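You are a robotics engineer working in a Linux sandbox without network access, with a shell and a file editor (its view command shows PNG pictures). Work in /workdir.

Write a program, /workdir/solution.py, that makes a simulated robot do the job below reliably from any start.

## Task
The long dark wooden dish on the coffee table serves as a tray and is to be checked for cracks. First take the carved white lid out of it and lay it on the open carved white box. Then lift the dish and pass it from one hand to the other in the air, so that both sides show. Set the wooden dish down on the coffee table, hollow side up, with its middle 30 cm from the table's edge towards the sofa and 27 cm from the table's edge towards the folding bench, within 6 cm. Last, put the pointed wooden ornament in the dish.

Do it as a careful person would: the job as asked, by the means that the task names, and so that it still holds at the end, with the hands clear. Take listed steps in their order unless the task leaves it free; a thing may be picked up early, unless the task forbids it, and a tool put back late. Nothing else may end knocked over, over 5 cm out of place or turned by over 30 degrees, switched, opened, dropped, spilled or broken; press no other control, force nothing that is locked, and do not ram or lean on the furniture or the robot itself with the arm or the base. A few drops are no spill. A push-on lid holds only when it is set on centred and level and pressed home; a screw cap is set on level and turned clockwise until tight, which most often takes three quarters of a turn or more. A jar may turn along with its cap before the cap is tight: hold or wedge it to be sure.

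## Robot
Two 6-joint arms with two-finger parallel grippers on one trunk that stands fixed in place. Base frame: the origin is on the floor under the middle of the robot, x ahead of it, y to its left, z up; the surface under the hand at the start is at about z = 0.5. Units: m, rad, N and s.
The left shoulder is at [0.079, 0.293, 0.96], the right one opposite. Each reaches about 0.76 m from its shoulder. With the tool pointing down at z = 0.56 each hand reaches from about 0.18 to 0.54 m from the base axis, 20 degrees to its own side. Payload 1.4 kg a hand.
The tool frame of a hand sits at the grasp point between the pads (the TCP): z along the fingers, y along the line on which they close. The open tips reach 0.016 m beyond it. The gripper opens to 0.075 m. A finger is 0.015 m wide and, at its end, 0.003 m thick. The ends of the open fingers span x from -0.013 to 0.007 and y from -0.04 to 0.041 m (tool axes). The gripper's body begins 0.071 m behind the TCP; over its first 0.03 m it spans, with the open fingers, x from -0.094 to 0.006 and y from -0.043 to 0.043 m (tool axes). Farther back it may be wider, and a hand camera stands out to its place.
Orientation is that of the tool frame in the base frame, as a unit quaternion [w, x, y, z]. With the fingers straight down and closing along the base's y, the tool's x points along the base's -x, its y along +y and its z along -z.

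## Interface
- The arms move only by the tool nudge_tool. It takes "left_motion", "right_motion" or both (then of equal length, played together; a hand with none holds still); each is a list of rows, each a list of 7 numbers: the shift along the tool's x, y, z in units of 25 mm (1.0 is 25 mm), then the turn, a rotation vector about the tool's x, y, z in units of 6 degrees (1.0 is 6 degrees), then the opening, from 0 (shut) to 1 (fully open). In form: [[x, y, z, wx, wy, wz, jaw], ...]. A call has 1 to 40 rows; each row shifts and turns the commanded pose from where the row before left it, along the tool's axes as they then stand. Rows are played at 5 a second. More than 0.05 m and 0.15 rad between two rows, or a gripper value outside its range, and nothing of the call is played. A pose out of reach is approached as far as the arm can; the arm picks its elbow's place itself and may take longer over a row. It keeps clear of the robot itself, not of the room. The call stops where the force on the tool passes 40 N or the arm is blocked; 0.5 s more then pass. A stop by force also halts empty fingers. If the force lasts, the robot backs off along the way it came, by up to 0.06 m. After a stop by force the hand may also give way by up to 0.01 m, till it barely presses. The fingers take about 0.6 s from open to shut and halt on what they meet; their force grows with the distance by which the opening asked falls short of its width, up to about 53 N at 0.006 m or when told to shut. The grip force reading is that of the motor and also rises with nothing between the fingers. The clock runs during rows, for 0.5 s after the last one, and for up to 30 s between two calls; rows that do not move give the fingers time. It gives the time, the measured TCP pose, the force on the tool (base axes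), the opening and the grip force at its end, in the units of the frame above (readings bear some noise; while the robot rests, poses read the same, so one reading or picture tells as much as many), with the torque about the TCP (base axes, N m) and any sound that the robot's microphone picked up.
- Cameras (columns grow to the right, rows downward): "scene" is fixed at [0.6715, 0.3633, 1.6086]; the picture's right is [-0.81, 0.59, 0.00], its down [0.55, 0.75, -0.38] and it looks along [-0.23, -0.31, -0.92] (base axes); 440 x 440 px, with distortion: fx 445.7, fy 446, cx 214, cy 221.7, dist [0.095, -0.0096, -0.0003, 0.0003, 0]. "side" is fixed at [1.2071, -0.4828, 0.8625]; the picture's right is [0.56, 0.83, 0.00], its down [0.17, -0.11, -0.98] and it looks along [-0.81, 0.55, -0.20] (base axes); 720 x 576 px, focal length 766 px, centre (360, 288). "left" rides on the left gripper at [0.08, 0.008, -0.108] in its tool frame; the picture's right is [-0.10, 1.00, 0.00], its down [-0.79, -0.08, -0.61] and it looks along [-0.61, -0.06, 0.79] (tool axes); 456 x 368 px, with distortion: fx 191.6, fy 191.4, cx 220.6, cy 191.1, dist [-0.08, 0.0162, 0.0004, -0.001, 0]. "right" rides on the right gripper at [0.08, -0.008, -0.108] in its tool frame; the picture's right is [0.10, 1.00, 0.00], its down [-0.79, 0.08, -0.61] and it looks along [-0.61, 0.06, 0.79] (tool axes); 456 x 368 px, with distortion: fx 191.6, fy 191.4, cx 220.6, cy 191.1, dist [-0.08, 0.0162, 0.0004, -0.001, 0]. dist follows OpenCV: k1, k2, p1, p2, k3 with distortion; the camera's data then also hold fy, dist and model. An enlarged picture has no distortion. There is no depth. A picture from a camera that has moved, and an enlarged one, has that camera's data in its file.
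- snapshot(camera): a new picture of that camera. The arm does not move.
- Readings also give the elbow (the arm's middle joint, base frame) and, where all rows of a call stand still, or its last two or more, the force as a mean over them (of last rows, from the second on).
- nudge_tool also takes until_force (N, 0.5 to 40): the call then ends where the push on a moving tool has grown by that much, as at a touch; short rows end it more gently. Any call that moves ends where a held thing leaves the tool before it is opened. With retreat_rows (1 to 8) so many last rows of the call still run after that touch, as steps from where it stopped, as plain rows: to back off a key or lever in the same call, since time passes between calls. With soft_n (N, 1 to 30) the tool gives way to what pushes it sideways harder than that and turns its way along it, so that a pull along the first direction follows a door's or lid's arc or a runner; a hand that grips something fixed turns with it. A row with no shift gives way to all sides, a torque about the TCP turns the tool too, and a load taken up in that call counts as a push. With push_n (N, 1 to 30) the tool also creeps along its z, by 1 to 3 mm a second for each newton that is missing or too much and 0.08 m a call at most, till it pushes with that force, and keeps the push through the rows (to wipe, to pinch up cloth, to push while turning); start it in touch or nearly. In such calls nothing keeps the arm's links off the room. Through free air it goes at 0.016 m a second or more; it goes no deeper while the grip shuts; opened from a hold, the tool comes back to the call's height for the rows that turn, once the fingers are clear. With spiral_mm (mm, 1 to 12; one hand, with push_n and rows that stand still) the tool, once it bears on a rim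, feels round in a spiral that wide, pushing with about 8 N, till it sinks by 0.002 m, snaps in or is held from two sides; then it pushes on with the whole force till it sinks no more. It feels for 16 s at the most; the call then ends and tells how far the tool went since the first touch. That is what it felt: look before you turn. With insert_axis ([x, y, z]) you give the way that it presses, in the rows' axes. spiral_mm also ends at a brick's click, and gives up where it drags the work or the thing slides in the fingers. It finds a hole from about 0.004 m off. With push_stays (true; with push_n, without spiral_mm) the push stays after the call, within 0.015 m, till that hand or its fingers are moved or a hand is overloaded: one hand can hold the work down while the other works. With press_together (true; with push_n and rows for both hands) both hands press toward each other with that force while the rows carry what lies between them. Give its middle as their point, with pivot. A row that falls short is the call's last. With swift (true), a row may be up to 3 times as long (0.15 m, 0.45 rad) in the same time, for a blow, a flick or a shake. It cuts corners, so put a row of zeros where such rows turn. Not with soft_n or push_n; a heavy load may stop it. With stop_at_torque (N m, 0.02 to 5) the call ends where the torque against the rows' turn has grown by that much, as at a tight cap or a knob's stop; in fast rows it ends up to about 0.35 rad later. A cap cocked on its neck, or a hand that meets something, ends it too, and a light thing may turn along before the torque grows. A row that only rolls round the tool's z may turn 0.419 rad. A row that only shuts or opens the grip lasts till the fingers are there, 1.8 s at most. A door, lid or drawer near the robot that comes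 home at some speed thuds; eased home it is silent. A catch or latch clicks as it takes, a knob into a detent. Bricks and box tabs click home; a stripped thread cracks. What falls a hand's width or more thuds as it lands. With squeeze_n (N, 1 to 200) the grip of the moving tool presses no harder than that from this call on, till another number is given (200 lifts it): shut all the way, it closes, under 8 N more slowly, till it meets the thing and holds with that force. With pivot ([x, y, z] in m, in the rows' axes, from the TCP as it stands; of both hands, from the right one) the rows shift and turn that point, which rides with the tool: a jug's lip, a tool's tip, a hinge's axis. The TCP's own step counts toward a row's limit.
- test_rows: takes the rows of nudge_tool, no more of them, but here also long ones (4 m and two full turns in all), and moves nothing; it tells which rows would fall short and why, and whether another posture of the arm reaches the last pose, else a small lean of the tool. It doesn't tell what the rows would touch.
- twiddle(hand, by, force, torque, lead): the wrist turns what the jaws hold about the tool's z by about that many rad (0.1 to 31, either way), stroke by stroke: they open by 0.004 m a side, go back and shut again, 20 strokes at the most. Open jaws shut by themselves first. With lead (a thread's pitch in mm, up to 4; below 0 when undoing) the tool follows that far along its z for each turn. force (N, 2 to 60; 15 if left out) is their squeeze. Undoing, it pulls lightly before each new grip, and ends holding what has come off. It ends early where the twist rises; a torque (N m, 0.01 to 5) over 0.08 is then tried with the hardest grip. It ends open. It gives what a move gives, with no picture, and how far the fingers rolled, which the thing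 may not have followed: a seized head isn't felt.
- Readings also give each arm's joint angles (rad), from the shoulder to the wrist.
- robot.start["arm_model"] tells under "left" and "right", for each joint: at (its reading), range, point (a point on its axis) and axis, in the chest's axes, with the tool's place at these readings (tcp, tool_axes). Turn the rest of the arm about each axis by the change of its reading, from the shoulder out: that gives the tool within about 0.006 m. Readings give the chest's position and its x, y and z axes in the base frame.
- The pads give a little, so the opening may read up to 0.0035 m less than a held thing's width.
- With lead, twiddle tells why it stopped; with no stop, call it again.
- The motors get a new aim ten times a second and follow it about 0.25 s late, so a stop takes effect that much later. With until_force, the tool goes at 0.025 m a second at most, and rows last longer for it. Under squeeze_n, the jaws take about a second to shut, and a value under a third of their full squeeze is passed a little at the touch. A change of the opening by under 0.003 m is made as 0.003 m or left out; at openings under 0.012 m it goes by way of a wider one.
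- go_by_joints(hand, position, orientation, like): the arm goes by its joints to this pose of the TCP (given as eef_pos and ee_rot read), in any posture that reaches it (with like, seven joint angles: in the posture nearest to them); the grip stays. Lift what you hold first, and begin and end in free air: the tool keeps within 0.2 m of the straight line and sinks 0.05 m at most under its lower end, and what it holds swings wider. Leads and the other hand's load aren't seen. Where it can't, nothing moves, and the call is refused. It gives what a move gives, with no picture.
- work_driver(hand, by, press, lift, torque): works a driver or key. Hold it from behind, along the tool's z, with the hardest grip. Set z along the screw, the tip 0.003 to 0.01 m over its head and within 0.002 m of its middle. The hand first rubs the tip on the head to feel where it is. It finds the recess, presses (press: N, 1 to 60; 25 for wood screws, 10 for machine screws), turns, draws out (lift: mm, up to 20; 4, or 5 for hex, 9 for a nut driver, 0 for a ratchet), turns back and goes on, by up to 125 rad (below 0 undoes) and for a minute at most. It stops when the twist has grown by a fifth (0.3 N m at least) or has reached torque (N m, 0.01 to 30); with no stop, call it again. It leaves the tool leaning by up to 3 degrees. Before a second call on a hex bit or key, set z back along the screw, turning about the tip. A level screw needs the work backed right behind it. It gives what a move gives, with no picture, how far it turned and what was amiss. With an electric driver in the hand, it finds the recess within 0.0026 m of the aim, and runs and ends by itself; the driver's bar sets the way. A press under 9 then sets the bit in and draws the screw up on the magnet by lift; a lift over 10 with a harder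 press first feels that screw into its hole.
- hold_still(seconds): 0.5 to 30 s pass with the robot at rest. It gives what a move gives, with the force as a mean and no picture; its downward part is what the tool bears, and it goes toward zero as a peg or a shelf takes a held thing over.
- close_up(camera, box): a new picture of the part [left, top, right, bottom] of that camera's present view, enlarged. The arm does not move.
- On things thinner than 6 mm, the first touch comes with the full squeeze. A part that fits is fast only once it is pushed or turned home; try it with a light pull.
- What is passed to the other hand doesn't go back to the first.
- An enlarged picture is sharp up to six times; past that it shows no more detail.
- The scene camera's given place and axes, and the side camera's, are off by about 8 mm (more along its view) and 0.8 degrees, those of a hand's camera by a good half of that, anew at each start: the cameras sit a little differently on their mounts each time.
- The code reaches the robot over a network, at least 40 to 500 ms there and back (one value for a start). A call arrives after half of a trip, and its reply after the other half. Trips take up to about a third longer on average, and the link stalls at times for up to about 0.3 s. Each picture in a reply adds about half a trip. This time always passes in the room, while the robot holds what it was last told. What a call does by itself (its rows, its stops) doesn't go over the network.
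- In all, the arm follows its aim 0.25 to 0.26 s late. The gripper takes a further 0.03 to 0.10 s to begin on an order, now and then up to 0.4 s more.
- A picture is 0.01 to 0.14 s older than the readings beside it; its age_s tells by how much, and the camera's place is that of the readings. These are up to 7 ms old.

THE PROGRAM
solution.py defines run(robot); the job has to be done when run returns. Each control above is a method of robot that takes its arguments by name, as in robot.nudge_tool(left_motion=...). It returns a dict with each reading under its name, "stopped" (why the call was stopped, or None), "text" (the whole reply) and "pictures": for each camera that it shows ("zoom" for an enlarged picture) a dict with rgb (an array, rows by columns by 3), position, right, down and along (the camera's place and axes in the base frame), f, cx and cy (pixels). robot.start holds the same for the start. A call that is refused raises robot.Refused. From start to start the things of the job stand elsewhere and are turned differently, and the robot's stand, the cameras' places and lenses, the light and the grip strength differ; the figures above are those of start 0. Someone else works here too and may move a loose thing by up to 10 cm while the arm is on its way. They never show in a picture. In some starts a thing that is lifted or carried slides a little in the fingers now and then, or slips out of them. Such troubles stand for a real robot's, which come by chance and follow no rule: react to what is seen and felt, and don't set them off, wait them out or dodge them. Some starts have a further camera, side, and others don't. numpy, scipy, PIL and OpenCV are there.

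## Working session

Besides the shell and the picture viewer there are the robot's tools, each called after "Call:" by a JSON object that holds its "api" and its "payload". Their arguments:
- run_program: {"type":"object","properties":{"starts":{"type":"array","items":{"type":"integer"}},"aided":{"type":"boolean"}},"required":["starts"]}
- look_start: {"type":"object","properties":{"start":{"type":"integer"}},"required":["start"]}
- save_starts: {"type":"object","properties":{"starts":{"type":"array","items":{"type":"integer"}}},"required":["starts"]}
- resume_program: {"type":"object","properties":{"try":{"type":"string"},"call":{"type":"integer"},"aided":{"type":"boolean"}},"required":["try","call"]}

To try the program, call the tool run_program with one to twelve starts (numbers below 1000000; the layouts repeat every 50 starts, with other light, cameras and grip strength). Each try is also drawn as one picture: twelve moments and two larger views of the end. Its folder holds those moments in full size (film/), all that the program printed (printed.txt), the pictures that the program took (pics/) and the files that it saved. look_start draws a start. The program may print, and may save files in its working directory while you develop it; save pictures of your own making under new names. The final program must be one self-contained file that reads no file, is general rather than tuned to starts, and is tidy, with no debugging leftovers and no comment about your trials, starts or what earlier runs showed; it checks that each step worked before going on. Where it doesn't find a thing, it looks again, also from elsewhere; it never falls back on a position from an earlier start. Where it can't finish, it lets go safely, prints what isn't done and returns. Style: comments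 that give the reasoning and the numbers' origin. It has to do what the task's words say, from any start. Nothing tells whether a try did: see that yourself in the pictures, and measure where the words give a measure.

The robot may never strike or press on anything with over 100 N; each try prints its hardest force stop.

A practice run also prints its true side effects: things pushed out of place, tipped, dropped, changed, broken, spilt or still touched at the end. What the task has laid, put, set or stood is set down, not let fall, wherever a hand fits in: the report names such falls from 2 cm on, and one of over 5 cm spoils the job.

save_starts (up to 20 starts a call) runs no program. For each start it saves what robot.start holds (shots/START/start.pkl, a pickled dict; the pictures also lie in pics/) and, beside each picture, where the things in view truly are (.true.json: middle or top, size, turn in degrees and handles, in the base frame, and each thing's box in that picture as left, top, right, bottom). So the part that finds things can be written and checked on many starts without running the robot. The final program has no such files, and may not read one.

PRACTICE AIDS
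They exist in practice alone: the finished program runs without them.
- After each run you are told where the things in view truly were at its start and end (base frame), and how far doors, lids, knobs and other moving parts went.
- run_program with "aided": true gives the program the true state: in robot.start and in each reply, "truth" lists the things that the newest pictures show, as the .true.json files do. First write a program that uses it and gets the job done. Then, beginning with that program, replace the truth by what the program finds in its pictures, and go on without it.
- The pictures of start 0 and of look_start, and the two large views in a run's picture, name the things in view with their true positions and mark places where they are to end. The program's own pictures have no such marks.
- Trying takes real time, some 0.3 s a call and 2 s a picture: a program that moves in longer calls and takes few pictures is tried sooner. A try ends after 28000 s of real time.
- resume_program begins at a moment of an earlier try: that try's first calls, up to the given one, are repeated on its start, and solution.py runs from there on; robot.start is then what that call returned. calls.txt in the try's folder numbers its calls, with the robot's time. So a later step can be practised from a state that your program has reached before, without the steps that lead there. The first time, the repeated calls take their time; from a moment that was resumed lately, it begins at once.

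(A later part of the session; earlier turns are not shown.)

View /workdir/v/a.png

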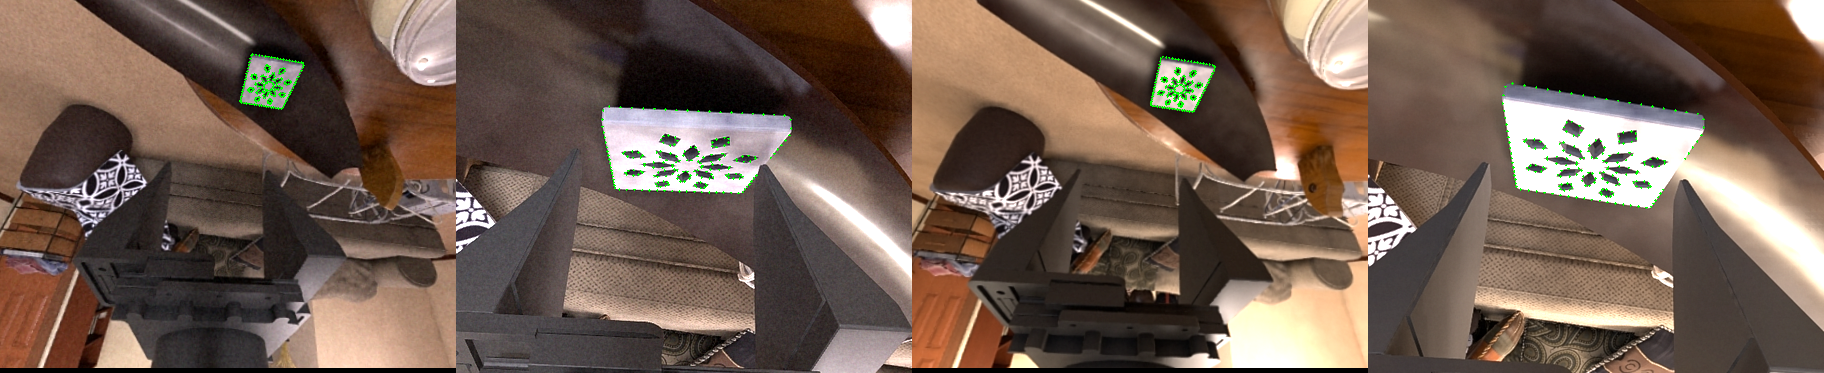

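```bash
cd /workdir; ls; wc -l src/*; cat src/p1_geometry.py src/p2_shapes.py
```

```text
dev.py
ds.py
e1.py
e2.py
f1.py
f2.py
k2.py
kin.py
m2.py
meas.py
mont.py
mot.py
pics
runs
shots
solution.py
src
start0
t1.py
t2.py
t3.py
truth.py
v
vis.py
   85 src/p1_geometry.py
  174 src/p2_shapes.py
  275 src/p3_vision.py
  534 total
import cv2
import numpy as np
from scipy.ndimage import gaussian_filter1d, map_coordinates
from scipy.spatial.transform import Rotation

# --------------------------------------------------------------------------------------
# Geometry. Poses are 4 x 4 matrices; lengths in m, angles in degrees unless said.
# --------------------------------------------------------------------------------------

X, Y, Z = np.eye(3)
DOWN = np.diag([-1.0, 1.0, -1.0])  # fingers straight down, closing along the base's y


def unit(v):
    v = np.asarray(v, float)
    return v / np.maximum(np.linalg.norm(v, axis=-1, keepdims=True), 1e-12)


def from_rotvec(v):
    return cv2.Rodrigues(np.asarray(v, float))[0]


def to_rotvec(R):
    return Rotation.from_matrix(R).as_rotvec()


def turn(axis, degrees):
    return from_rotvec(unit(axis) * np.radians(degrees))


def pose(p=(0, 0, 0), R=None):
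    T = np.eye(4)
    T[:3, 3] = p
    if R is not None:
        T[:3, :3] = R
    return T


def inv(T):
    return pose(-T[:3, :3].T @ T[:3, 3], T[:3, :3].T)


def apply(T, points):
    return np.asarray(points, float) @ T[:3, :3].T + T[:3, 3]


def shifted(T, by):
    return pose(by) @ T


def about(point, R):
    """The motion that turns by R about a point."""
    return pose(point - R @ point, R)


def between(A, B, share):
    """The pose a share of the way from A to B, going straight and turning evenly."""
    swing = to_rotvec(A[:3, :3].T @ B[:3, :3])
    return pose(A[:3, 3] + share * (B[:3, 3] - A[:3, 3]), A[:3, :3] @ from_rotvec(share * swing))


def apart(A, B):
    """Distance and angle between two poses."""
    angle = np.linalg.norm(to_rotvec(A[:3, :3].T @ B[:3, :3]))
    return np.linalg.norm(A[:3, 3] - B[:3, 3]), np.degrees(angle)


def axes_from(z, y):
    """The rotation with this z axis whose y axis is nearest to the given one."""
    z = unit(z)
    x = unit(np.cross(y, z))
    return np.column_stack([x, np.cross(z, x), z])


def heading(T):
    return np.degrees(np.arctan2(T[1, 0], T[0, 0]))


def lean(T):
    """Angle between a pose's z axis and the vertical."""
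    return np.degrees(np.arccos(np.clip(T[2, 2], -1, 1)))


def on_table(x, y, z, yaw=0.0):
    return pose((x, y, z), turn(Z, yaw))


# --------------------------------------------------------------------------------------
# Shapes. All dimensions were measured in enlarged pictures from several sides. Each
# shape's frame has its origin in the middle of its foot, z up and x along its length.
# --------------------------------------------------------------------------------------

def whiteness(rgb):
    """The carved stone is the only thing on the table that gives back much blue."""
    return np.log(rgb[..., 2] + 12)


def greyness(rgb):
    """Grey fingers against brown carpet or wood, however they are lit."""
    return np.log((rgb[..., 2] + 10) / (rgb[..., 0] + 10))


def darkness(rgb):
    """The dish lacks the brown of table and carpet; a white gleam on it hardly counts."""
    return -np.log(np.maximum(rgb[..., 0] - 0.7 * rgb[..., 2], 0) + 10)


def hue_and_paleness(rgb):
    """Worked out in linear light, where a white gleam adds to all colours alike and so
    leaves the hue as it is. The table's hue is about 0.07, the ornament's 0.14."""
    red, green, blue = np.moveaxis((cv2.GaussianBlur(rgb, (0, 0), 0.8) / 255) ** 2.2, -1, 0)
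    hue = (green - 0.17 * red - 0.83 * blue) / (np.maximum(red - blue, 0) + 0.25 * red + 0.004)
    return np.clip(hue, 0, 0.3), np.minimum(blue / (red + 0.002), 0.6)


def woodiness(rgb):
    """The table top is a redder and deeper brown than the carpet."""
    hue, paleness = hue_and_paleness(rgb)
    return -hue - 0.5 * paleness


def yellowness(rgb):
    """The ornament's wood is yellower than the table and deeper in colour than the carpet."""
    hue, paleness = hue_and_paleness(rgb)
    return hue - 0.5 * np.clip(paleness - 0.13, 0, 0.3)


class Shape:
    """A mesh with points along its edges. `feature` is a picture quantity that is higher on
    the thing than around it, typically by `step`."""

    def __init__(self, lofts, spacing, feature=None, step=0.0):
        self.feature, self.step, self.spacing = feature, step, spacing
        self.corners, self.faces, self._edges = np.zeros((0, 3)), [], []
        for rings in lofts:
            self._add_loft(np.asarray(rings, float))
        self.middle = (self.corners.min(axis=0) + self.corners.max(axis=0)) / 2
        self.radius = np.linalg.norm(self.corners - self.middle, axis=1).max()
        self._spread_points()

    def _add_loft(self, rings):
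        """A closed body through rings with equally many corners."""
        index = len(self.corners) + np.arange(rings[..., 0].size).reshape(rings.shape[:2])
        self.corners = np.vstack([self.corners, rings.reshape(-1, 3)])
        faces = [index[0, ::-1], index[-1]]
        for a, b in zip(index, index[1:]):
            faces += list(np.column_stack([a, np.roll(a, -1), np.roll(b, -1), b]))
        self.faces += faces
        beside = {}
        for face in faces:
            ring = self.corners[face]
            normal = unit(np.cross(ring, np.roll(ring, -1, axis=0)).sum(axis=0))
            for ends in zip(face, np.roll(face, -1)):
                beside.setdefault(tuple(sorted(ends)), []).append(normal)
        self._edges += [(*self.corners[list(ends)], *normals, np.zeros(3))
                        for ends, normals in beside.items()]

    def marked(self, polygons):
        """Add openings in an upward face (corners anticlockwise): darker inside."""
        for ring in polygons:
            self._edges += [(a, b, Z, Z, unit(np.cross(Z, b - a)))
                            for a, b in zip(ring, np.roll(ring, -1, axis=0))]
        self._spread_points()
        return self

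    def _spread_points(self):
        rows = []
        for a, b, *rest in self._edges:
            n = max(1, round(np.linalg.norm(b - a) / self.spacing))
            rows += [(a + (b - a) * (k + 0.5) / n, unit(b - a), *rest) for k in range(n)]
        self.points, self.tangents, self.face_a, self.face_b, self.falls = np.swapaxes(rows, 0, 1)


def rectangle(half_x, half_y, z, x=0.0):
    return np.array([(x + a * half_x, b * half_y, z) for a, b in ((1, 1), (-1, 1), (-1, -1), (1, -1))])


def block(half_x, half_y, low, high, x=0.0):
    return [rectangle(half_x, half_y, low, x), rectangle(half_x, half_y, high, x)]


def diamonds(near, widest, far, half, first):
    one = np.array([(near, 0, 0), (widest, -half, 0), (far, 0, 0), (widest, half, 0)])
    return [apply(on_table(0, 0, LID_HIGH, first + 45 * k), one) for k in range(8)]


LID_HALF, LID_HIGH = 0.034, 0.007  # the plate; a shallow plug under it is not modelled
LID = Shape([block(LID_HALF, LID_HALF, 0, LID_HIGH)], 0.004, whiteness, 0.35).marked(
    diamonds(0.0045, 0.013, 0.021, 0.0038, 0) + diamonds(0.0205, 0.026, 0.031, 0.0038, 22.5))

BOX_HALF, BOX_HIGH = 0.0335, 0.025
BOX_FOOT = 0.029  # it stands on a stack of coasters this high
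BOX = Shape([block(BOX_HALF, BOX_HALF, 0, BOX_HIGH)], 0.004, whiteness, 0.3).marked(
    [rectangle(0.0295, 0.0295, BOX_HIGH)])

DISH_HALF, DISH_WALL, DISH_HOLLOW = 0.2165, 0.005, 0.012


def dish_half_width(x):
    return 0.062 - 0.035 * np.abs(x / DISH_HALF) ** 2.5


def dish_surface(x, y):
    """Height of the hollow side: the rim rises to both ends, each section is a parabola."""
    rim = 0.0364 + 0.057 * np.abs(x / DISH_HALF) ** 1.77
    return rim - DISH_HOLLOW * (1 - (y / dish_half_width(x)) ** 2)


def dish_section(x):
    y = dish_half_width(x) * np.linspace(-1, 1, 7)
    top = np.column_stack([np.full(7, x), y, dish_surface(x, y)])
    return np.vstack([top, top[::-1] * (1, 0.98, 1) - DISH_WALL * Z])


DISH = Shape([[dish_section(x) for x in np.linspace(-DISH_HALF, DISH_HALF, 25)]]
             + [block(0.006, 0.037, 0, 0.022, x) for x in (-0.05, 0.05)], 0.008, darkness, 0.4)

ORNAMENT_HALF = 0.015  # half its thickness, along y
ORNAMENT_PROFILE = [(-0.036, 0), (0.029, 0), (0.0325, 0.0385), (0.0357, 0.0626), (0.036, 0.0865),
                    (0.0256, 0.1135), (0.012, 0.133), (0.0024, 0.142), (-0.0058, 0.1335),
                    (-0.0086, 0.115), (-0.015, 0.104), (-0.026, 0.0895), (-0.0252, 0.0616),
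                    (-0.0272, 0.0376)]
ORNAMENT = Shape([[[(x, y, z) for x, z in ORNAMENT_PROFILE]
                   for y in (-ORNAMENT_HALF, ORNAMENT_HALF)]], 0.004, yellowness, 0.035)


def oval(half_x, half_y, z, n):
    return [(half_x * np.cos(a), half_y * np.sin(a), z) for a in np.arange(n) * 2 * np.pi / n]


CANDLE_RADIUS, CANDLE_HIGH = 0.05, 0.143
CANDLE = Shape([[oval(r, r, z, 20) for r, z in ((0.045, 0.005), (0.047, 0.075), (0.04, 0.14))]],
               0.008, whiteness, 0.4)

TABLE_Z = 0.5
TABLE_HALF = (0.30, 0.47)  # an ellipse, its long axis across the robot's front
TABLE = Shape([[oval(*TABLE_HALF, z, 90) for z in (-0.018, -0.01)]], 0.02, woodiness, 0.05)

JAW = 0.075  # the full opening
# A finger's sections in the tool's frame: z, back and front x, then inner and outer y
# counted from the pad. It is a triangular plate with a rib on its outside.
FINGER = np.array([
    (0.016, -0.0012, 0.006, 0.0, 0.0025),
    (0.010, -0.0083, 0.006, 0.0, 0.0033),
    (0.000, -0.0166, 0.006, 0.0, 0.0053),
    (-0.012, -0.0262, 0.006, 0.0005, 0.0074),
    (-0.030, -0.0413, 0.006, 0.0012, 0.0155),
    (-0.050, -0.058, 0.006, 0.002, 0.025)])


def finger_lofts(gap, sections=FINGER):
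    return [[[(x, side * (gap / 2 + y), z) for x, y in
              ((back, inner), (front, inner), (front, outer), (back, inner + 0.001))]
             for z, back, front, inner, outer in sections] for side in (-1, 1)]


def gripper_shape(gap):
    """All of a hand that its own camera sees."""
    return Shape(finger_lofts(gap) + [block(0.052, gap / 2 + 0.032, -0.1, -0.048, -0.044)], 1.0)
```

```bash
cd /workdir; cat src/p3_vision.py; cat kin.py; cat mot.py; cat dev.py
```

```text
# --------------------------------------------------------------------------------------
# Vision: the known shapes are matched to the edges in a picture.
# --------------------------------------------------------------------------------------

class View:
    """A picture without distortion, with its camera's pose."""

    def __init__(self, rgb, camera, K, valid=None):
        self.rgb, self.camera, self.K = rgb, camera, K
        self.valid = np.ones(rgb.shape[:2], np.uint8) if valid is None else valid
        self.eye = camera[:3, 3]
        self._features = {}

    @staticmethod
    def of(picture):
        axes = np.column_stack([picture["right"], picture["down"], picture["along"]])
        camera = pose(picture["position"], Rotation.from_matrix(axes).as_matrix())
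        K = np.array([[picture["f"], 0, picture["cx"]],
                      [0, picture.get("fy", picture["f"]), picture["cy"]], [0, 0, 1]])
        rgb, valid = np.asarray(picture["rgb"], np.uint8), None
        if picture.get("dist") is not None:
            dist = np.asarray(picture["dist"], float)
            valid = cv2.undistort(np.full(rgb.shape[:2], 255, np.uint8), K, dist) // 255
            rgb = cv2.undistort(rgb, K, dist)
        return View(rgb.astype(np.float32), camera, K, valid)

    def depth(self, points):
        return (np.asarray(points) - self.eye) @ self.camera[:3, 2]

    def project(self, points):
        v = (np.asarray(points) - self.eye) @ self.camera[:3, :3] @ self.K.T
        return v[..., :2] / np.maximum(v[..., 2:], 1e-3)

    def ray(self, uv):
        return unit(self.camera[:3, :3] @ np.linalg.solve(self.K, [uv[0], uv[1], 1.0]))

    def at_height(self, uv, z):
        ray = self.ray(uv)
        return self.eye + ray * (z - self.eye[2]) / ray[2]

    def feature(self, kind):
        if kind not in self._features:
            self._features[kind] = kind(self.rgb).astype(np.float32)
        return self._features[kind]

    def cover(self, shape, T):
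        """The pixels that a shape at pose T covers."""
        mask = np.zeros(self.valid.shape, np.uint8)
        corners = apply(T, shape.corners)
        ahead = self.depth(corners) > 0.01
        uv = np.round(np.clip(self.project(corners), -4000, 4000) * 16).astype(np.int32)
        for face in shape.faces:
            if ahead[face].all():
                cv2.fillPoly(mask, [uv[face]], 1, shift=4)
        return mask

    def hide(self, shape, T, margin=3):
        """Leave out what lies behind a shape, and a margin of so many pixels."""
        grown = cv2.dilate(self.cover(shape, T), np.ones((2 * margin + 1,) * 2, np.uint8))
        self.valid = self.valid * (1 - grown)

    def aimed(self, point, half, pixel, axes=None):
        """The same view through a camera turned to these axes, `pixel` metres a pixel at
        `point`. Looking straight down, a level thing looks alike wherever it stands."""
        if axes is None:
            axes = axes_from(point - self.eye, self.camera[:3, 1])
        v = (point - self.eye) @ axes
        f, n = v[2] / pixel, int(half / pixel)
        K = np.array([[f, 0, n - f * v[0] / v[2]], [0, f, n - f * v[1] / v[2]], [0, 0, 1]])
        H = self.K @ self.camera[:3, :3].T @ axes @ np.linalg.inv(K)
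        shrink = pixel * self.K[0, 0] / max(self.depth(point), 0.05)
        rgb = cv2.GaussianBlur(self.rgb, (0, 0), 0.4 * shrink) if shrink > 1.3 else self.rgb
        size, flags = (2 * n + 1,) * 2, cv2.INTER_LINEAR | cv2.WARP_INVERSE_MAP
        valid = cv2.warpPerspective(self.valid * 255, H, size, flags=flags) // 255
        rows, cols = np.indices(size)
        valid *= H[2, 0] * cols + H[2, 1] * rows + H[2, 2] > 0
        rgb = cv2.warpPerspective(rgb, H, size, flags=flags, borderMode=cv2.BORDER_REPLICATE)
        return View(rgb, pose(self.eye, axes), K, valid)


def sample(image, uv):
    return map_coordinates(image, [uv[..., 1], uv[..., 0]], order=0, cval=0)


def outline(view, shape, T):
    """The shape's edge points that show in a view: their places in the shape's frame,
    their pixels, and the picture's direction in which the shape's feature falls."""
    to_eye = unit(apply(inv(T), view.eye) - shape.points)
    a, b = np.sum(to_eye * shape.face_a, axis=1), np.sum(to_eye * shape.face_b, axis=1)
    marked = shape.falls.any(axis=1)
    # The contour runs where a face turned to the eye meets one turned away.
    chosen = np.where(marked, a > 0.1, a * b < 0)
    own, marked = shape.points[chosen], marked[chosen]
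    points = apply(T, own)
    uv = view.project(points)
    along = unit(view.project(apply(T, own + 1e-4 * shape.tangents[chosen])) - uv)
    normal = np.column_stack([-along[:, 1], along[:, 0]])
    mask = view.cover(shape, T).astype(float)
    side = sample(mask, uv - 1.8 * normal) - sample(mask, uv + 1.8 * normal)
    falls = view.project(apply(T, own + 1e-4 * shape.falls[chosen])) - uv
    side = np.where(marked, np.sign(np.sum(falls * normal, axis=1)), side)
    keep = (side != 0) & (view.depth(points) > 0.03)
    keep &= (sample(view.valid, uv + 2 * normal) > 0) & (sample(view.valid, uv - 2 * normal) > 0)
    return own[keep], uv[keep], (normal * side[:, None])[keep]


def find_steps(view, shape, uv, normal, span):
    """Along each normal, the offset (px) and height of the feature's best step down."""
    offsets = np.arange(-span - 2, span + 2.1, 0.5)
    along = np.column_stack([normal[:, 1], -normal[:, 0]])
    lines = uv[:, None] + offsets[None, :, None] * normal[:, None]
    image = view.feature(shape.feature)
    profile = np.mean([map_coordinates(image, (lines + a * along[:, None]).transpose(2, 0, 1)[::-1],
                                       order=1, mode="nearest") for a in (-2, -1, 0, 1, 2)], axis=0)
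    # 6 turns the slope of a step blurred over about 3 px back into the step's height.
    slope = -6 * gaussian_filter1d(profile, 1.6, axis=1, order=1) * sample(view.valid, lines)
    liked = np.sqrt(np.maximum(slope, 0)) * np.exp(-0.5 * (offsets / (1.2 * span)) ** 2)
    liked[:, 1:-1] *= (slope[:, 1:-1] >= slope[:, :-2]) & (slope[:, 1:-1] >= slope[:, 2:])
    best = np.argmax(liked[:, 2:-2], axis=1) + 2
    rows = np.arange(len(uv))
    before, peak, after = slope[rows, best - 1], slope[rows, best], slope[rows, best + 1]
    fraction = np.clip(0.5 * (before - after) / np.minimum(before - 2 * peak + after, -1e-9), -1, 1)
    return offsets[best] + 0.5 * fraction, peak * (liked[rows, best] > 0)


class Fit:
    """A fitted pose, the share of the visible edge points that met an edge, and their count."""

    def __init__(self, T, share, count):
        self.T, self.share, self.count = T, share, count


def fit(views, shape, T, spread, pivot=None, spans=(6, 4, 2.5, 2), prior=None):
    """Refine pose T. `spread` is how far it may be off the prior pose (m along, then degrees
    about, the base axes through the pivot); that holds what the picture leaves open."""
    prior = T if prior is None else prior
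    pivot = prior[:3, 3] if pivot is None else pivot
    stiffness = 1 / np.r_[spread[:3], np.radians(spread[3:])] ** 2
    share = count = 0
    for span in spans:
        seen = []
        for view in views:
            points, uv, normal = outline(view, shape, T)
            if len(points):
                offset, height = find_steps(view, shape, uv, normal, span)
                weight = np.clip(height / shape.step - 0.3, 0, 1)
                seen.append((view, points, uv + offset[:, None] * normal, normal, weight))
        count = sum(len(s[1]) for s in seen)
        if count < 8:
            return Fit(T, 0.0, count)
        for _ in range(4):
            errors, slopes, weights = [], [], []
            for view, points, target, normal, weight in seen:
                world = apply(T, points)
                uv = view.project(world)
                moves = [np.broadcast_to(a, world.shape) for a in (X, Y, Z)]
                moves += [np.cross(a, world - pivot) for a in (X, Y, Z)]
                slopes.append(np.column_stack([np.sum((view.project(world + 1e-5 * m) - uv) * normal,
                                                      axis=1) / 1e-5 for m in moves]))
                errors.append(np.sum((target - uv) * normal, axis=1))
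                weights.append(weight)
            error, J, weight = np.concatenate(errors), np.vstack(slopes), np.concatenate(weights)
            share = np.mean(weight * np.exp(-0.5 * (error / 1.3) ** 2))
            # Neighbouring points err alike, so all of them count as 60 readings of 1 px at most.
            weight = weight / (1 + (error / (0.35 * span)) ** 2) * min(1, 60 / count)
            motion = T @ inv(prior)
            strayed = np.r_[apply(motion, pivot) - pivot, to_rotvec(motion[:3, :3])]
            step = np.linalg.solve(J.T @ (J * weight[:, None]) + np.diag(stiffness),
                                   J.T @ (error * weight) - stiffness * strayed)
            T = shifted(about(pivot, from_rotvec(step[3:])) @ T, step[:3])
    return Fit(T, share, count)


def peaks(score, count, radius):
    """The highest places (value, column, row) of a map, at least `radius` px apart."""
    score, found = score.copy(), []
    for _ in range(count):
        _, value, _, place = cv2.minMaxLoc(score)
        found.append((value, *place))
        cv2.circle(score, place, radius, -9.0, -1)
    return found


def sweep(view, shape, poses, reach, keep=4, spaced=0.0, level=True):
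    """Slide each pose's outline over the view by up to `reach` px. Returns the best few
    poses (`spaced` m apart), moved level to where they match, or else across the view."""
    image = cv2.GaussianBlur(view.feature(shape.feature), (0, 0), 1.1)
    fall = -np.dstack([cv2.Sobel(image, cv2.CV_32F, 1, 0), cv2.Sobel(image, cv2.CV_32F, 0, 1)]) / 8
    # Only an edge's direction should count, once it is as steep as the shape's usual step.
    fall /= np.linalg.norm(fall, axis=2, keepdims=True) + shape.step / 3
    fall *= cv2.erode(view.valid, np.ones((5, 5), np.uint8))[..., None]
    fall = cv2.copyMakeBorder(fall, *(reach,) * 4, cv2.BORDER_CONSTANT)
    whole = View(view.rgb, view.camera, view.K)
    found = []
    for T in poses:
        _, uv, normal = outline(whole, shape, T)
        if len(uv) < 8:
            continue
        uv = np.round(uv).astype(int)
        (left, top), (right, bottom) = uv.min(axis=0), uv.max(axis=0)
        template = np.zeros((bottom - top + 1, right - left + 1, 2), np.float32)
        np.add.at(template, (uv[:, 1] - top, uv[:, 0] - left), normal / len(uv))
        window = fall[top:bottom + 2 * reach + 1, left:right + 2 * reach + 1]
        score = cv2.matchTemplate(window, template, cv2.TM_CCORR)
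        middle = apply(T, shape.middle)
        for value, col, row in peaks(score, keep if spaced else 1, max(template.shape) // 2):
            there = view.project(middle) + (col - reach, row - reach)
            if level:
                place = view.at_height(there, middle[2])
            else:
                place = view.eye + view.ray(there) * np.linalg.norm(middle - view.eye)
            found.append((value, shifted(T, place - middle)))
    best = []
    for _, T in sorted(found, key=lambda f: -f[0]):
        if len(best) < keep and all(apart(T, other)[0] >= spaced for other in best):
            best.append(T)
    return best


def best_fit(view, shape, poses, spread, **options):
    fits = [fit([view], shape, T, spread, **options) for T in poses]
    return max(fits, key=lambda f: f.share, default=Fit(np.eye(4), 0.0, 0))


def spun(T, step, full):
    """T turned about the vertical in steps, up to the angle at which the shape repeats."""
    return [about(T[:3, 3], turn(Z, a)) @ T for a in np.arange(0, full, step)]


def within_table(table, points, margin=0.0):
    own = apply(inv(table), points)
    return np.hypot(own[..., 0] / (TABLE_HALF[0] + margin), own[..., 1] / (TABLE_HALF[1] + margin)) < 1


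# How far a thing that stands on the table may be off its guess in the fixed camera's
# view: anywhere along the table, but level to the camera's own error of 0.8 degrees.
STANDING = (0.03, 0.03, 0.004, 0.8, 0.8, 20)


def find_table(view):
    guess = on_table(0.45, 0.1, TABLE_Z)  # only the middle of a search 0.4 m each way
    plan = view.aimed(guess[:3, 3], 0.9, 0.008, DOWN)
    poses = sweep(plan, TABLE, [guess @ pose(R=turn(Z, a)) for a in range(-24, 25, 4)], 50, 2)
    return best_fit(view, TABLE, poses, (0.05, 0.05, 0.012, 0.5, 0.5, 10), spans=(8, 5, 3, 2))


def candidates(view, table, shape, T, step, full, pixel, keep=3):
    """Likely places on the table for a shape that lies like T, turned any way."""
    T = shifted(T, np.r_[table[:2, 3] - T[:2, 3], 0])
    half = TABLE_HALF[1] + 0.03
    plan = view.aimed(apply(T, shape.middle), half + shape.radius, pixel, DOWN)
    poses = sweep(plan, shape, spun(T, step, full), int(half / pixel), keep + 3, spaced=0.05)
    return [T for T in poses if within_table(table, T[:3, 3], 0.02)][:keep]


def yellow_spots(view, table, keep=4):
    """Places over the table that are yellower than their surroundings."""
    middle, pixel = table[:3, 3] + 0.06 * Z, 0.004
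    plan = view.aimed(middle, TABLE_HALF[1] + 0.05, pixel, DOWN)
    image = plan.feature(yellowness)
    inside = (plan.cover(TABLE, table) * plan.valid).astype(np.float32)
    usual = np.median(image[inside > 0])
    excess = np.clip(image - usual, 0, 0.08) * inside
    score = cv2.GaussianBlur(excess, (0, 0), 2.5) - cv2.GaussianBlur(excess, (0, 0), 12)
    return [plan.at_height((col, row), middle[2]) for _, col, row in peaks(score, keep, 18)]


def settle_on(view, shape, poses, reach, pixel, spread, keep=4, level=True, **options):
    """Sweep these poses by `reach` m in a coarse view, then fit the best ones."""
    middle = apply(poses[0], shape.middle)
    coarse = view.aimed(middle, shape.radius * 1.3 + reach, pixel)
    poses = sweep(coarse, shape, poses, int(reach / pixel), keep, level=level)
    return best_fit(view, shape, poses, spread, **options)
import numpy as np
from scipy.spatial.transform import Rotation as Rot
def rot(axis,a):
    x,y,z=axis; K=np.array([[0,-z,y],[z,0,-x],[-y,x,0]])
    return np.eye(3)+np.sin(a)*K+(1-np.cos(a))*K@K
def rotvec(R):
    return Rot.from_matrix(R).as_rotvec()
J=[0,1,3,4,5,6]
class Kin:
    def __init__(s,m,chest):
        s.q0=np.array(m['at'])[J]; s.rng=np.array(m['range'])[J]
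        s.pt=np.array(m['point'])[J]+chest
        ax=np.array(m['axis'])[J]; s.ax=ax/np.linalg.norm(ax,axis=1)[:,None]
        s.tcp=np.array(m['tcp'])+chest
        s.R0=Rot.from_matrix(np.array(m['tool_axes']).T).as_matrix()
    def fk(s,q):
        R=np.eye(3);t=np.zeros(3);P=[];A=[]
        for i in range(6):
            P.append(R@s.pt[i]+t);A.append(R@s.ax[i])
            r=rot(s.ax[i],q[i]-s.q0[i]); t=R@(s.pt[i]-r@s.pt[i])+t; R=R@r
        return R@s.tcp+t,R@s.R0,np.array(P),np.array(A)
    def ik(s,p,R,q=None,it=60):
        q=(s.q0 if q is None else q).copy()
        for _ in range(it):
            x,Rx,P,A=s.fk(q)
            e=np.r_[p-x,0.2*rotvec(R@Rx.T)]
            if np.linalg.norm(e)<1e-5: break
            Jm=np.vstack([np.cross(A,x-P).T,0.2*A.T])
            dq=Jm.T@np.linalg.solve(Jm@Jm.T+1e-4*np.eye(6),e)
            dq*=min(1,0.4/np.abs(dq).max())
            q=np.clip(q+dq,s.rng[:,0],s.rng[:,1])
        return q,np.linalg.norm(e)
    def margin(s,q): return np.minimum(q-s.rng[:,0],s.rng[:,1]-q)
DOWN=np.diag([-1.,1,-1])
def load(s=0):
    import truth
    d=truth.start(s)
    return {h:Kin(d['arm_model'][h],np.array(d['chest position'])) for h in ['left','right']}
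def Rz(d): return rot([0,0,1],np.radians(d))
def Ry(d): return rot([0,1,0],np.radians(d))
def Rx(d): return rot([1,0,0],np.radians(d))
if __name__=='__main__':
    np.set_printoptions(precision=3,suppress=True,linewidth=160)
    K=load(); k=K['right']
    print(k.fk(np.array([-0.703, 0.176, 1.957, 1.004, 1.574, -0.703]))[:2])
    print(K['left'].fk(np.array([-0.808, 0.304, 1.791, 1.042, 1.581, -0.805]))[:2])
    for q in [np.array([0,0,1.57,0,1.57,0])]:
        print(k.fk(q))
    # reach radius from shoulder axis vs z and outward tilt
    for tilt in [-20,0,10,20,30,45,60,90]:
        row=[]
        for z in [0.53,0.56,0.6,0.65,0.7,0.75,0.8,0.9]:
            ok=[];q=None
            for x in np.arange(0.2,0.9,0.01):
                qq,e=k.ik(np.array([x,-0.3,z]),Ry(-tilt)@DOWN,q)
                if e<1e-3: ok.append(x-0.06);q=qq
            row.append(f'{min(ok):.2f}-{max(ok):.2f}' if ok else '   -     ')
        print(tilt,row)
import numpy as np, pickle
from scipy.spatial.transform import Rotation as Rot
np.set_printoptions(precision=4,suppress=True,linewidth=170)
def Rq(q): return Rot.from_quat([q[1],q[2],q[3],q[0]]).as_matrix()
def RV(v): return Rot.from_rotvec(v).as_matrix()
def rv(R): return Rot.from_matrix(R).as_rotvec()
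DOWN=np.diag([-1.,1,-1])
def Rz(d): return RV([0,0,np.radians(d)])
def Ry(d): return RV([0,np.radians(d),0])
def Rx(d): return RV([np.radians(d),0,0])
def frame(z,y):
    z=np.array(z,float);z/=np.linalg.norm(z);y=np.array(y,float);y-=z*(y@z);y/=np.linalg.norm(y)
    return np.c_[np.cross(y,z),y,z]
class Bot:
    def __init__(s,robot):
        s.r=robot; s.st=robot.start; s.jaw={h:(1.0 if s.st[h+'_finger_gap']>0.07 else 0.0) for h in ('left','right')}; s.log=[]; s.truth={}
        s.note(robot.start)
    def note(s,r):
        for t in r.get('truth',[]): s.truth[t['name']]=t
    def pose(s,h): return np.array(s.st[h+'_eef_pos']),Rq(s.st[h+'_ee_rot'])
    def rows(s,h,p1,R1,n):
        p0,R0=s.pose(h); w=rv(R0.T@R1); t=np.linspace(0,1,n+1); t=t*t*(3-2*t) if n>3 else t
        return [[*map(float,np.r_[(R0@RV(w*a)).T@(p1-p0)*(b-a)/0.025,w*(b-a)/np.radians(6)]),s.jaw[h]] for a,b in zip(t,t[1:])]
    def n(s,h,p1,R1,v=0.025,w=0.09):
        p0,R0=s.pose(h); return int(min(40,max(1,np.ceil(np.linalg.norm(p1-p0)/v),np.ceil(np.linalg.norm(rv(R0.T@R1))/w))))
    def move(s,h,p,R=None,v=0.025,w=0.09,**kw):
        p=np.array(p,float); R=s.pose(h)[1] if R is None else R
        s.st=s.r.nudge_tool(**{h+'_motion':s.rows(h,p,R,s.n(h,p,R,v,w))},**kw); s.note(s.st)
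        q,Q=s.pose(h)
        say(h,'t',s.st['time'],'err mm',((q-p)*1000).round(1),'deg',np.degrees(rv(Q@R.T)).round(1),'F',s.st[h+'_wrist_force'],'gap',s.st[h+'_finger_gap'],s.st['stopped'] or '')
    def grip(s,h,j,**kw):
        s.jaw[h]=j; s.st=s.r.nudge_tool(**{h+'_motion':[[0,0,0,0,0,0,j]]},**kw)
        say(h,'grip',j,'gap',s.st[h+'_finger_gap'],s.st[h+'_grip_force'],s.st[h+'_wrist_force'],s.st['stopped'] or '')
    def snap(s,cam,tag,box=None):
        r=s.r.snapshot(camera=cam) if box is None else s.r.close_up(camera=cam,box=box)
        s.note(r); p=r['pictures'][cam if box is None else 'zoom']
        s.log.append((tag,cam,p,{h:s.pose(h) for h in s.jaw},{k:dict(v) for k,v in s.truth.items()},{k:v for k,v in s.st.items() if k not in('pictures','truth')}))
        pickle.dump(s.log,open('log.pkl','wb')); return p
    def zoom(s,cam,tag,X,h):
        p=s.r.start['pictures'][cam] if not hasattr(s,'pics') else s.pics[cam]
        d=np.array(X)-p['position']; z=d@p['along']; c=np.array([p['cx']+p['f']*d@p['right']/z,p['cy']+p['f']*d@p['down']/z]);k=p['f']/z
        H,W=p['rgb'].shape[:2]
        return s.snap(cam,tag,[int(max(0,c[0]-k*h)),int(max(0,c[1]-k*h)),int(min(W,c[0]+k*h)),int(min(H,c[1]+k*h))])
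    def park(s):
        s.st=s.r.nudge_tool(left_motion=s.rows('left',np.array([0.22,0.58,0.95]),Rz(45)@DOWN,20),right_motion=s.rows('right',np.array([0.22,-0.58,0.95]),Rz(-45)@DOWN,20))
def say(*a): print(*a,file=open('dbg.txt','a'))
import pickle,glob,mont,re,time,sys
for f in sorted(glob.glob('src/p[123]*.py')): exec(open(f).read())
np.set_printoptions(precision=4,suppress=True,linewidth=170)
def toolview(l):
    v=View.of(l[2]); p,R=l[3][l[1]]; return View(v.rgb,inv(pose(p,R))@v.camera,v.K,v.valid)
def draw(v,shape,T,im=None,col=(0,255,0),gain=1.5):
    im=np.clip(v.rgb*gain,0,255).astype(np.uint8) if im is None else im
    for p in outline(v,shape,T)[1]: cv2.circle(im,tuple(np.round(p*8).astype(int)),6,col,-1,shift=3)
    return im
def six(T): return np.r_[T[:3,3]*1000,np.degrees(to_rotvec(T[:3,:3]))].round(1)
def true_pose(t):
    c=t['centre']; z=t['foot_top_z'][0]
    if t['name']=='carved lid': z=t['foot_top_z'][1]-LID_HIGH
    return on_table(c[0],c[1],z,t['yaw'])
```

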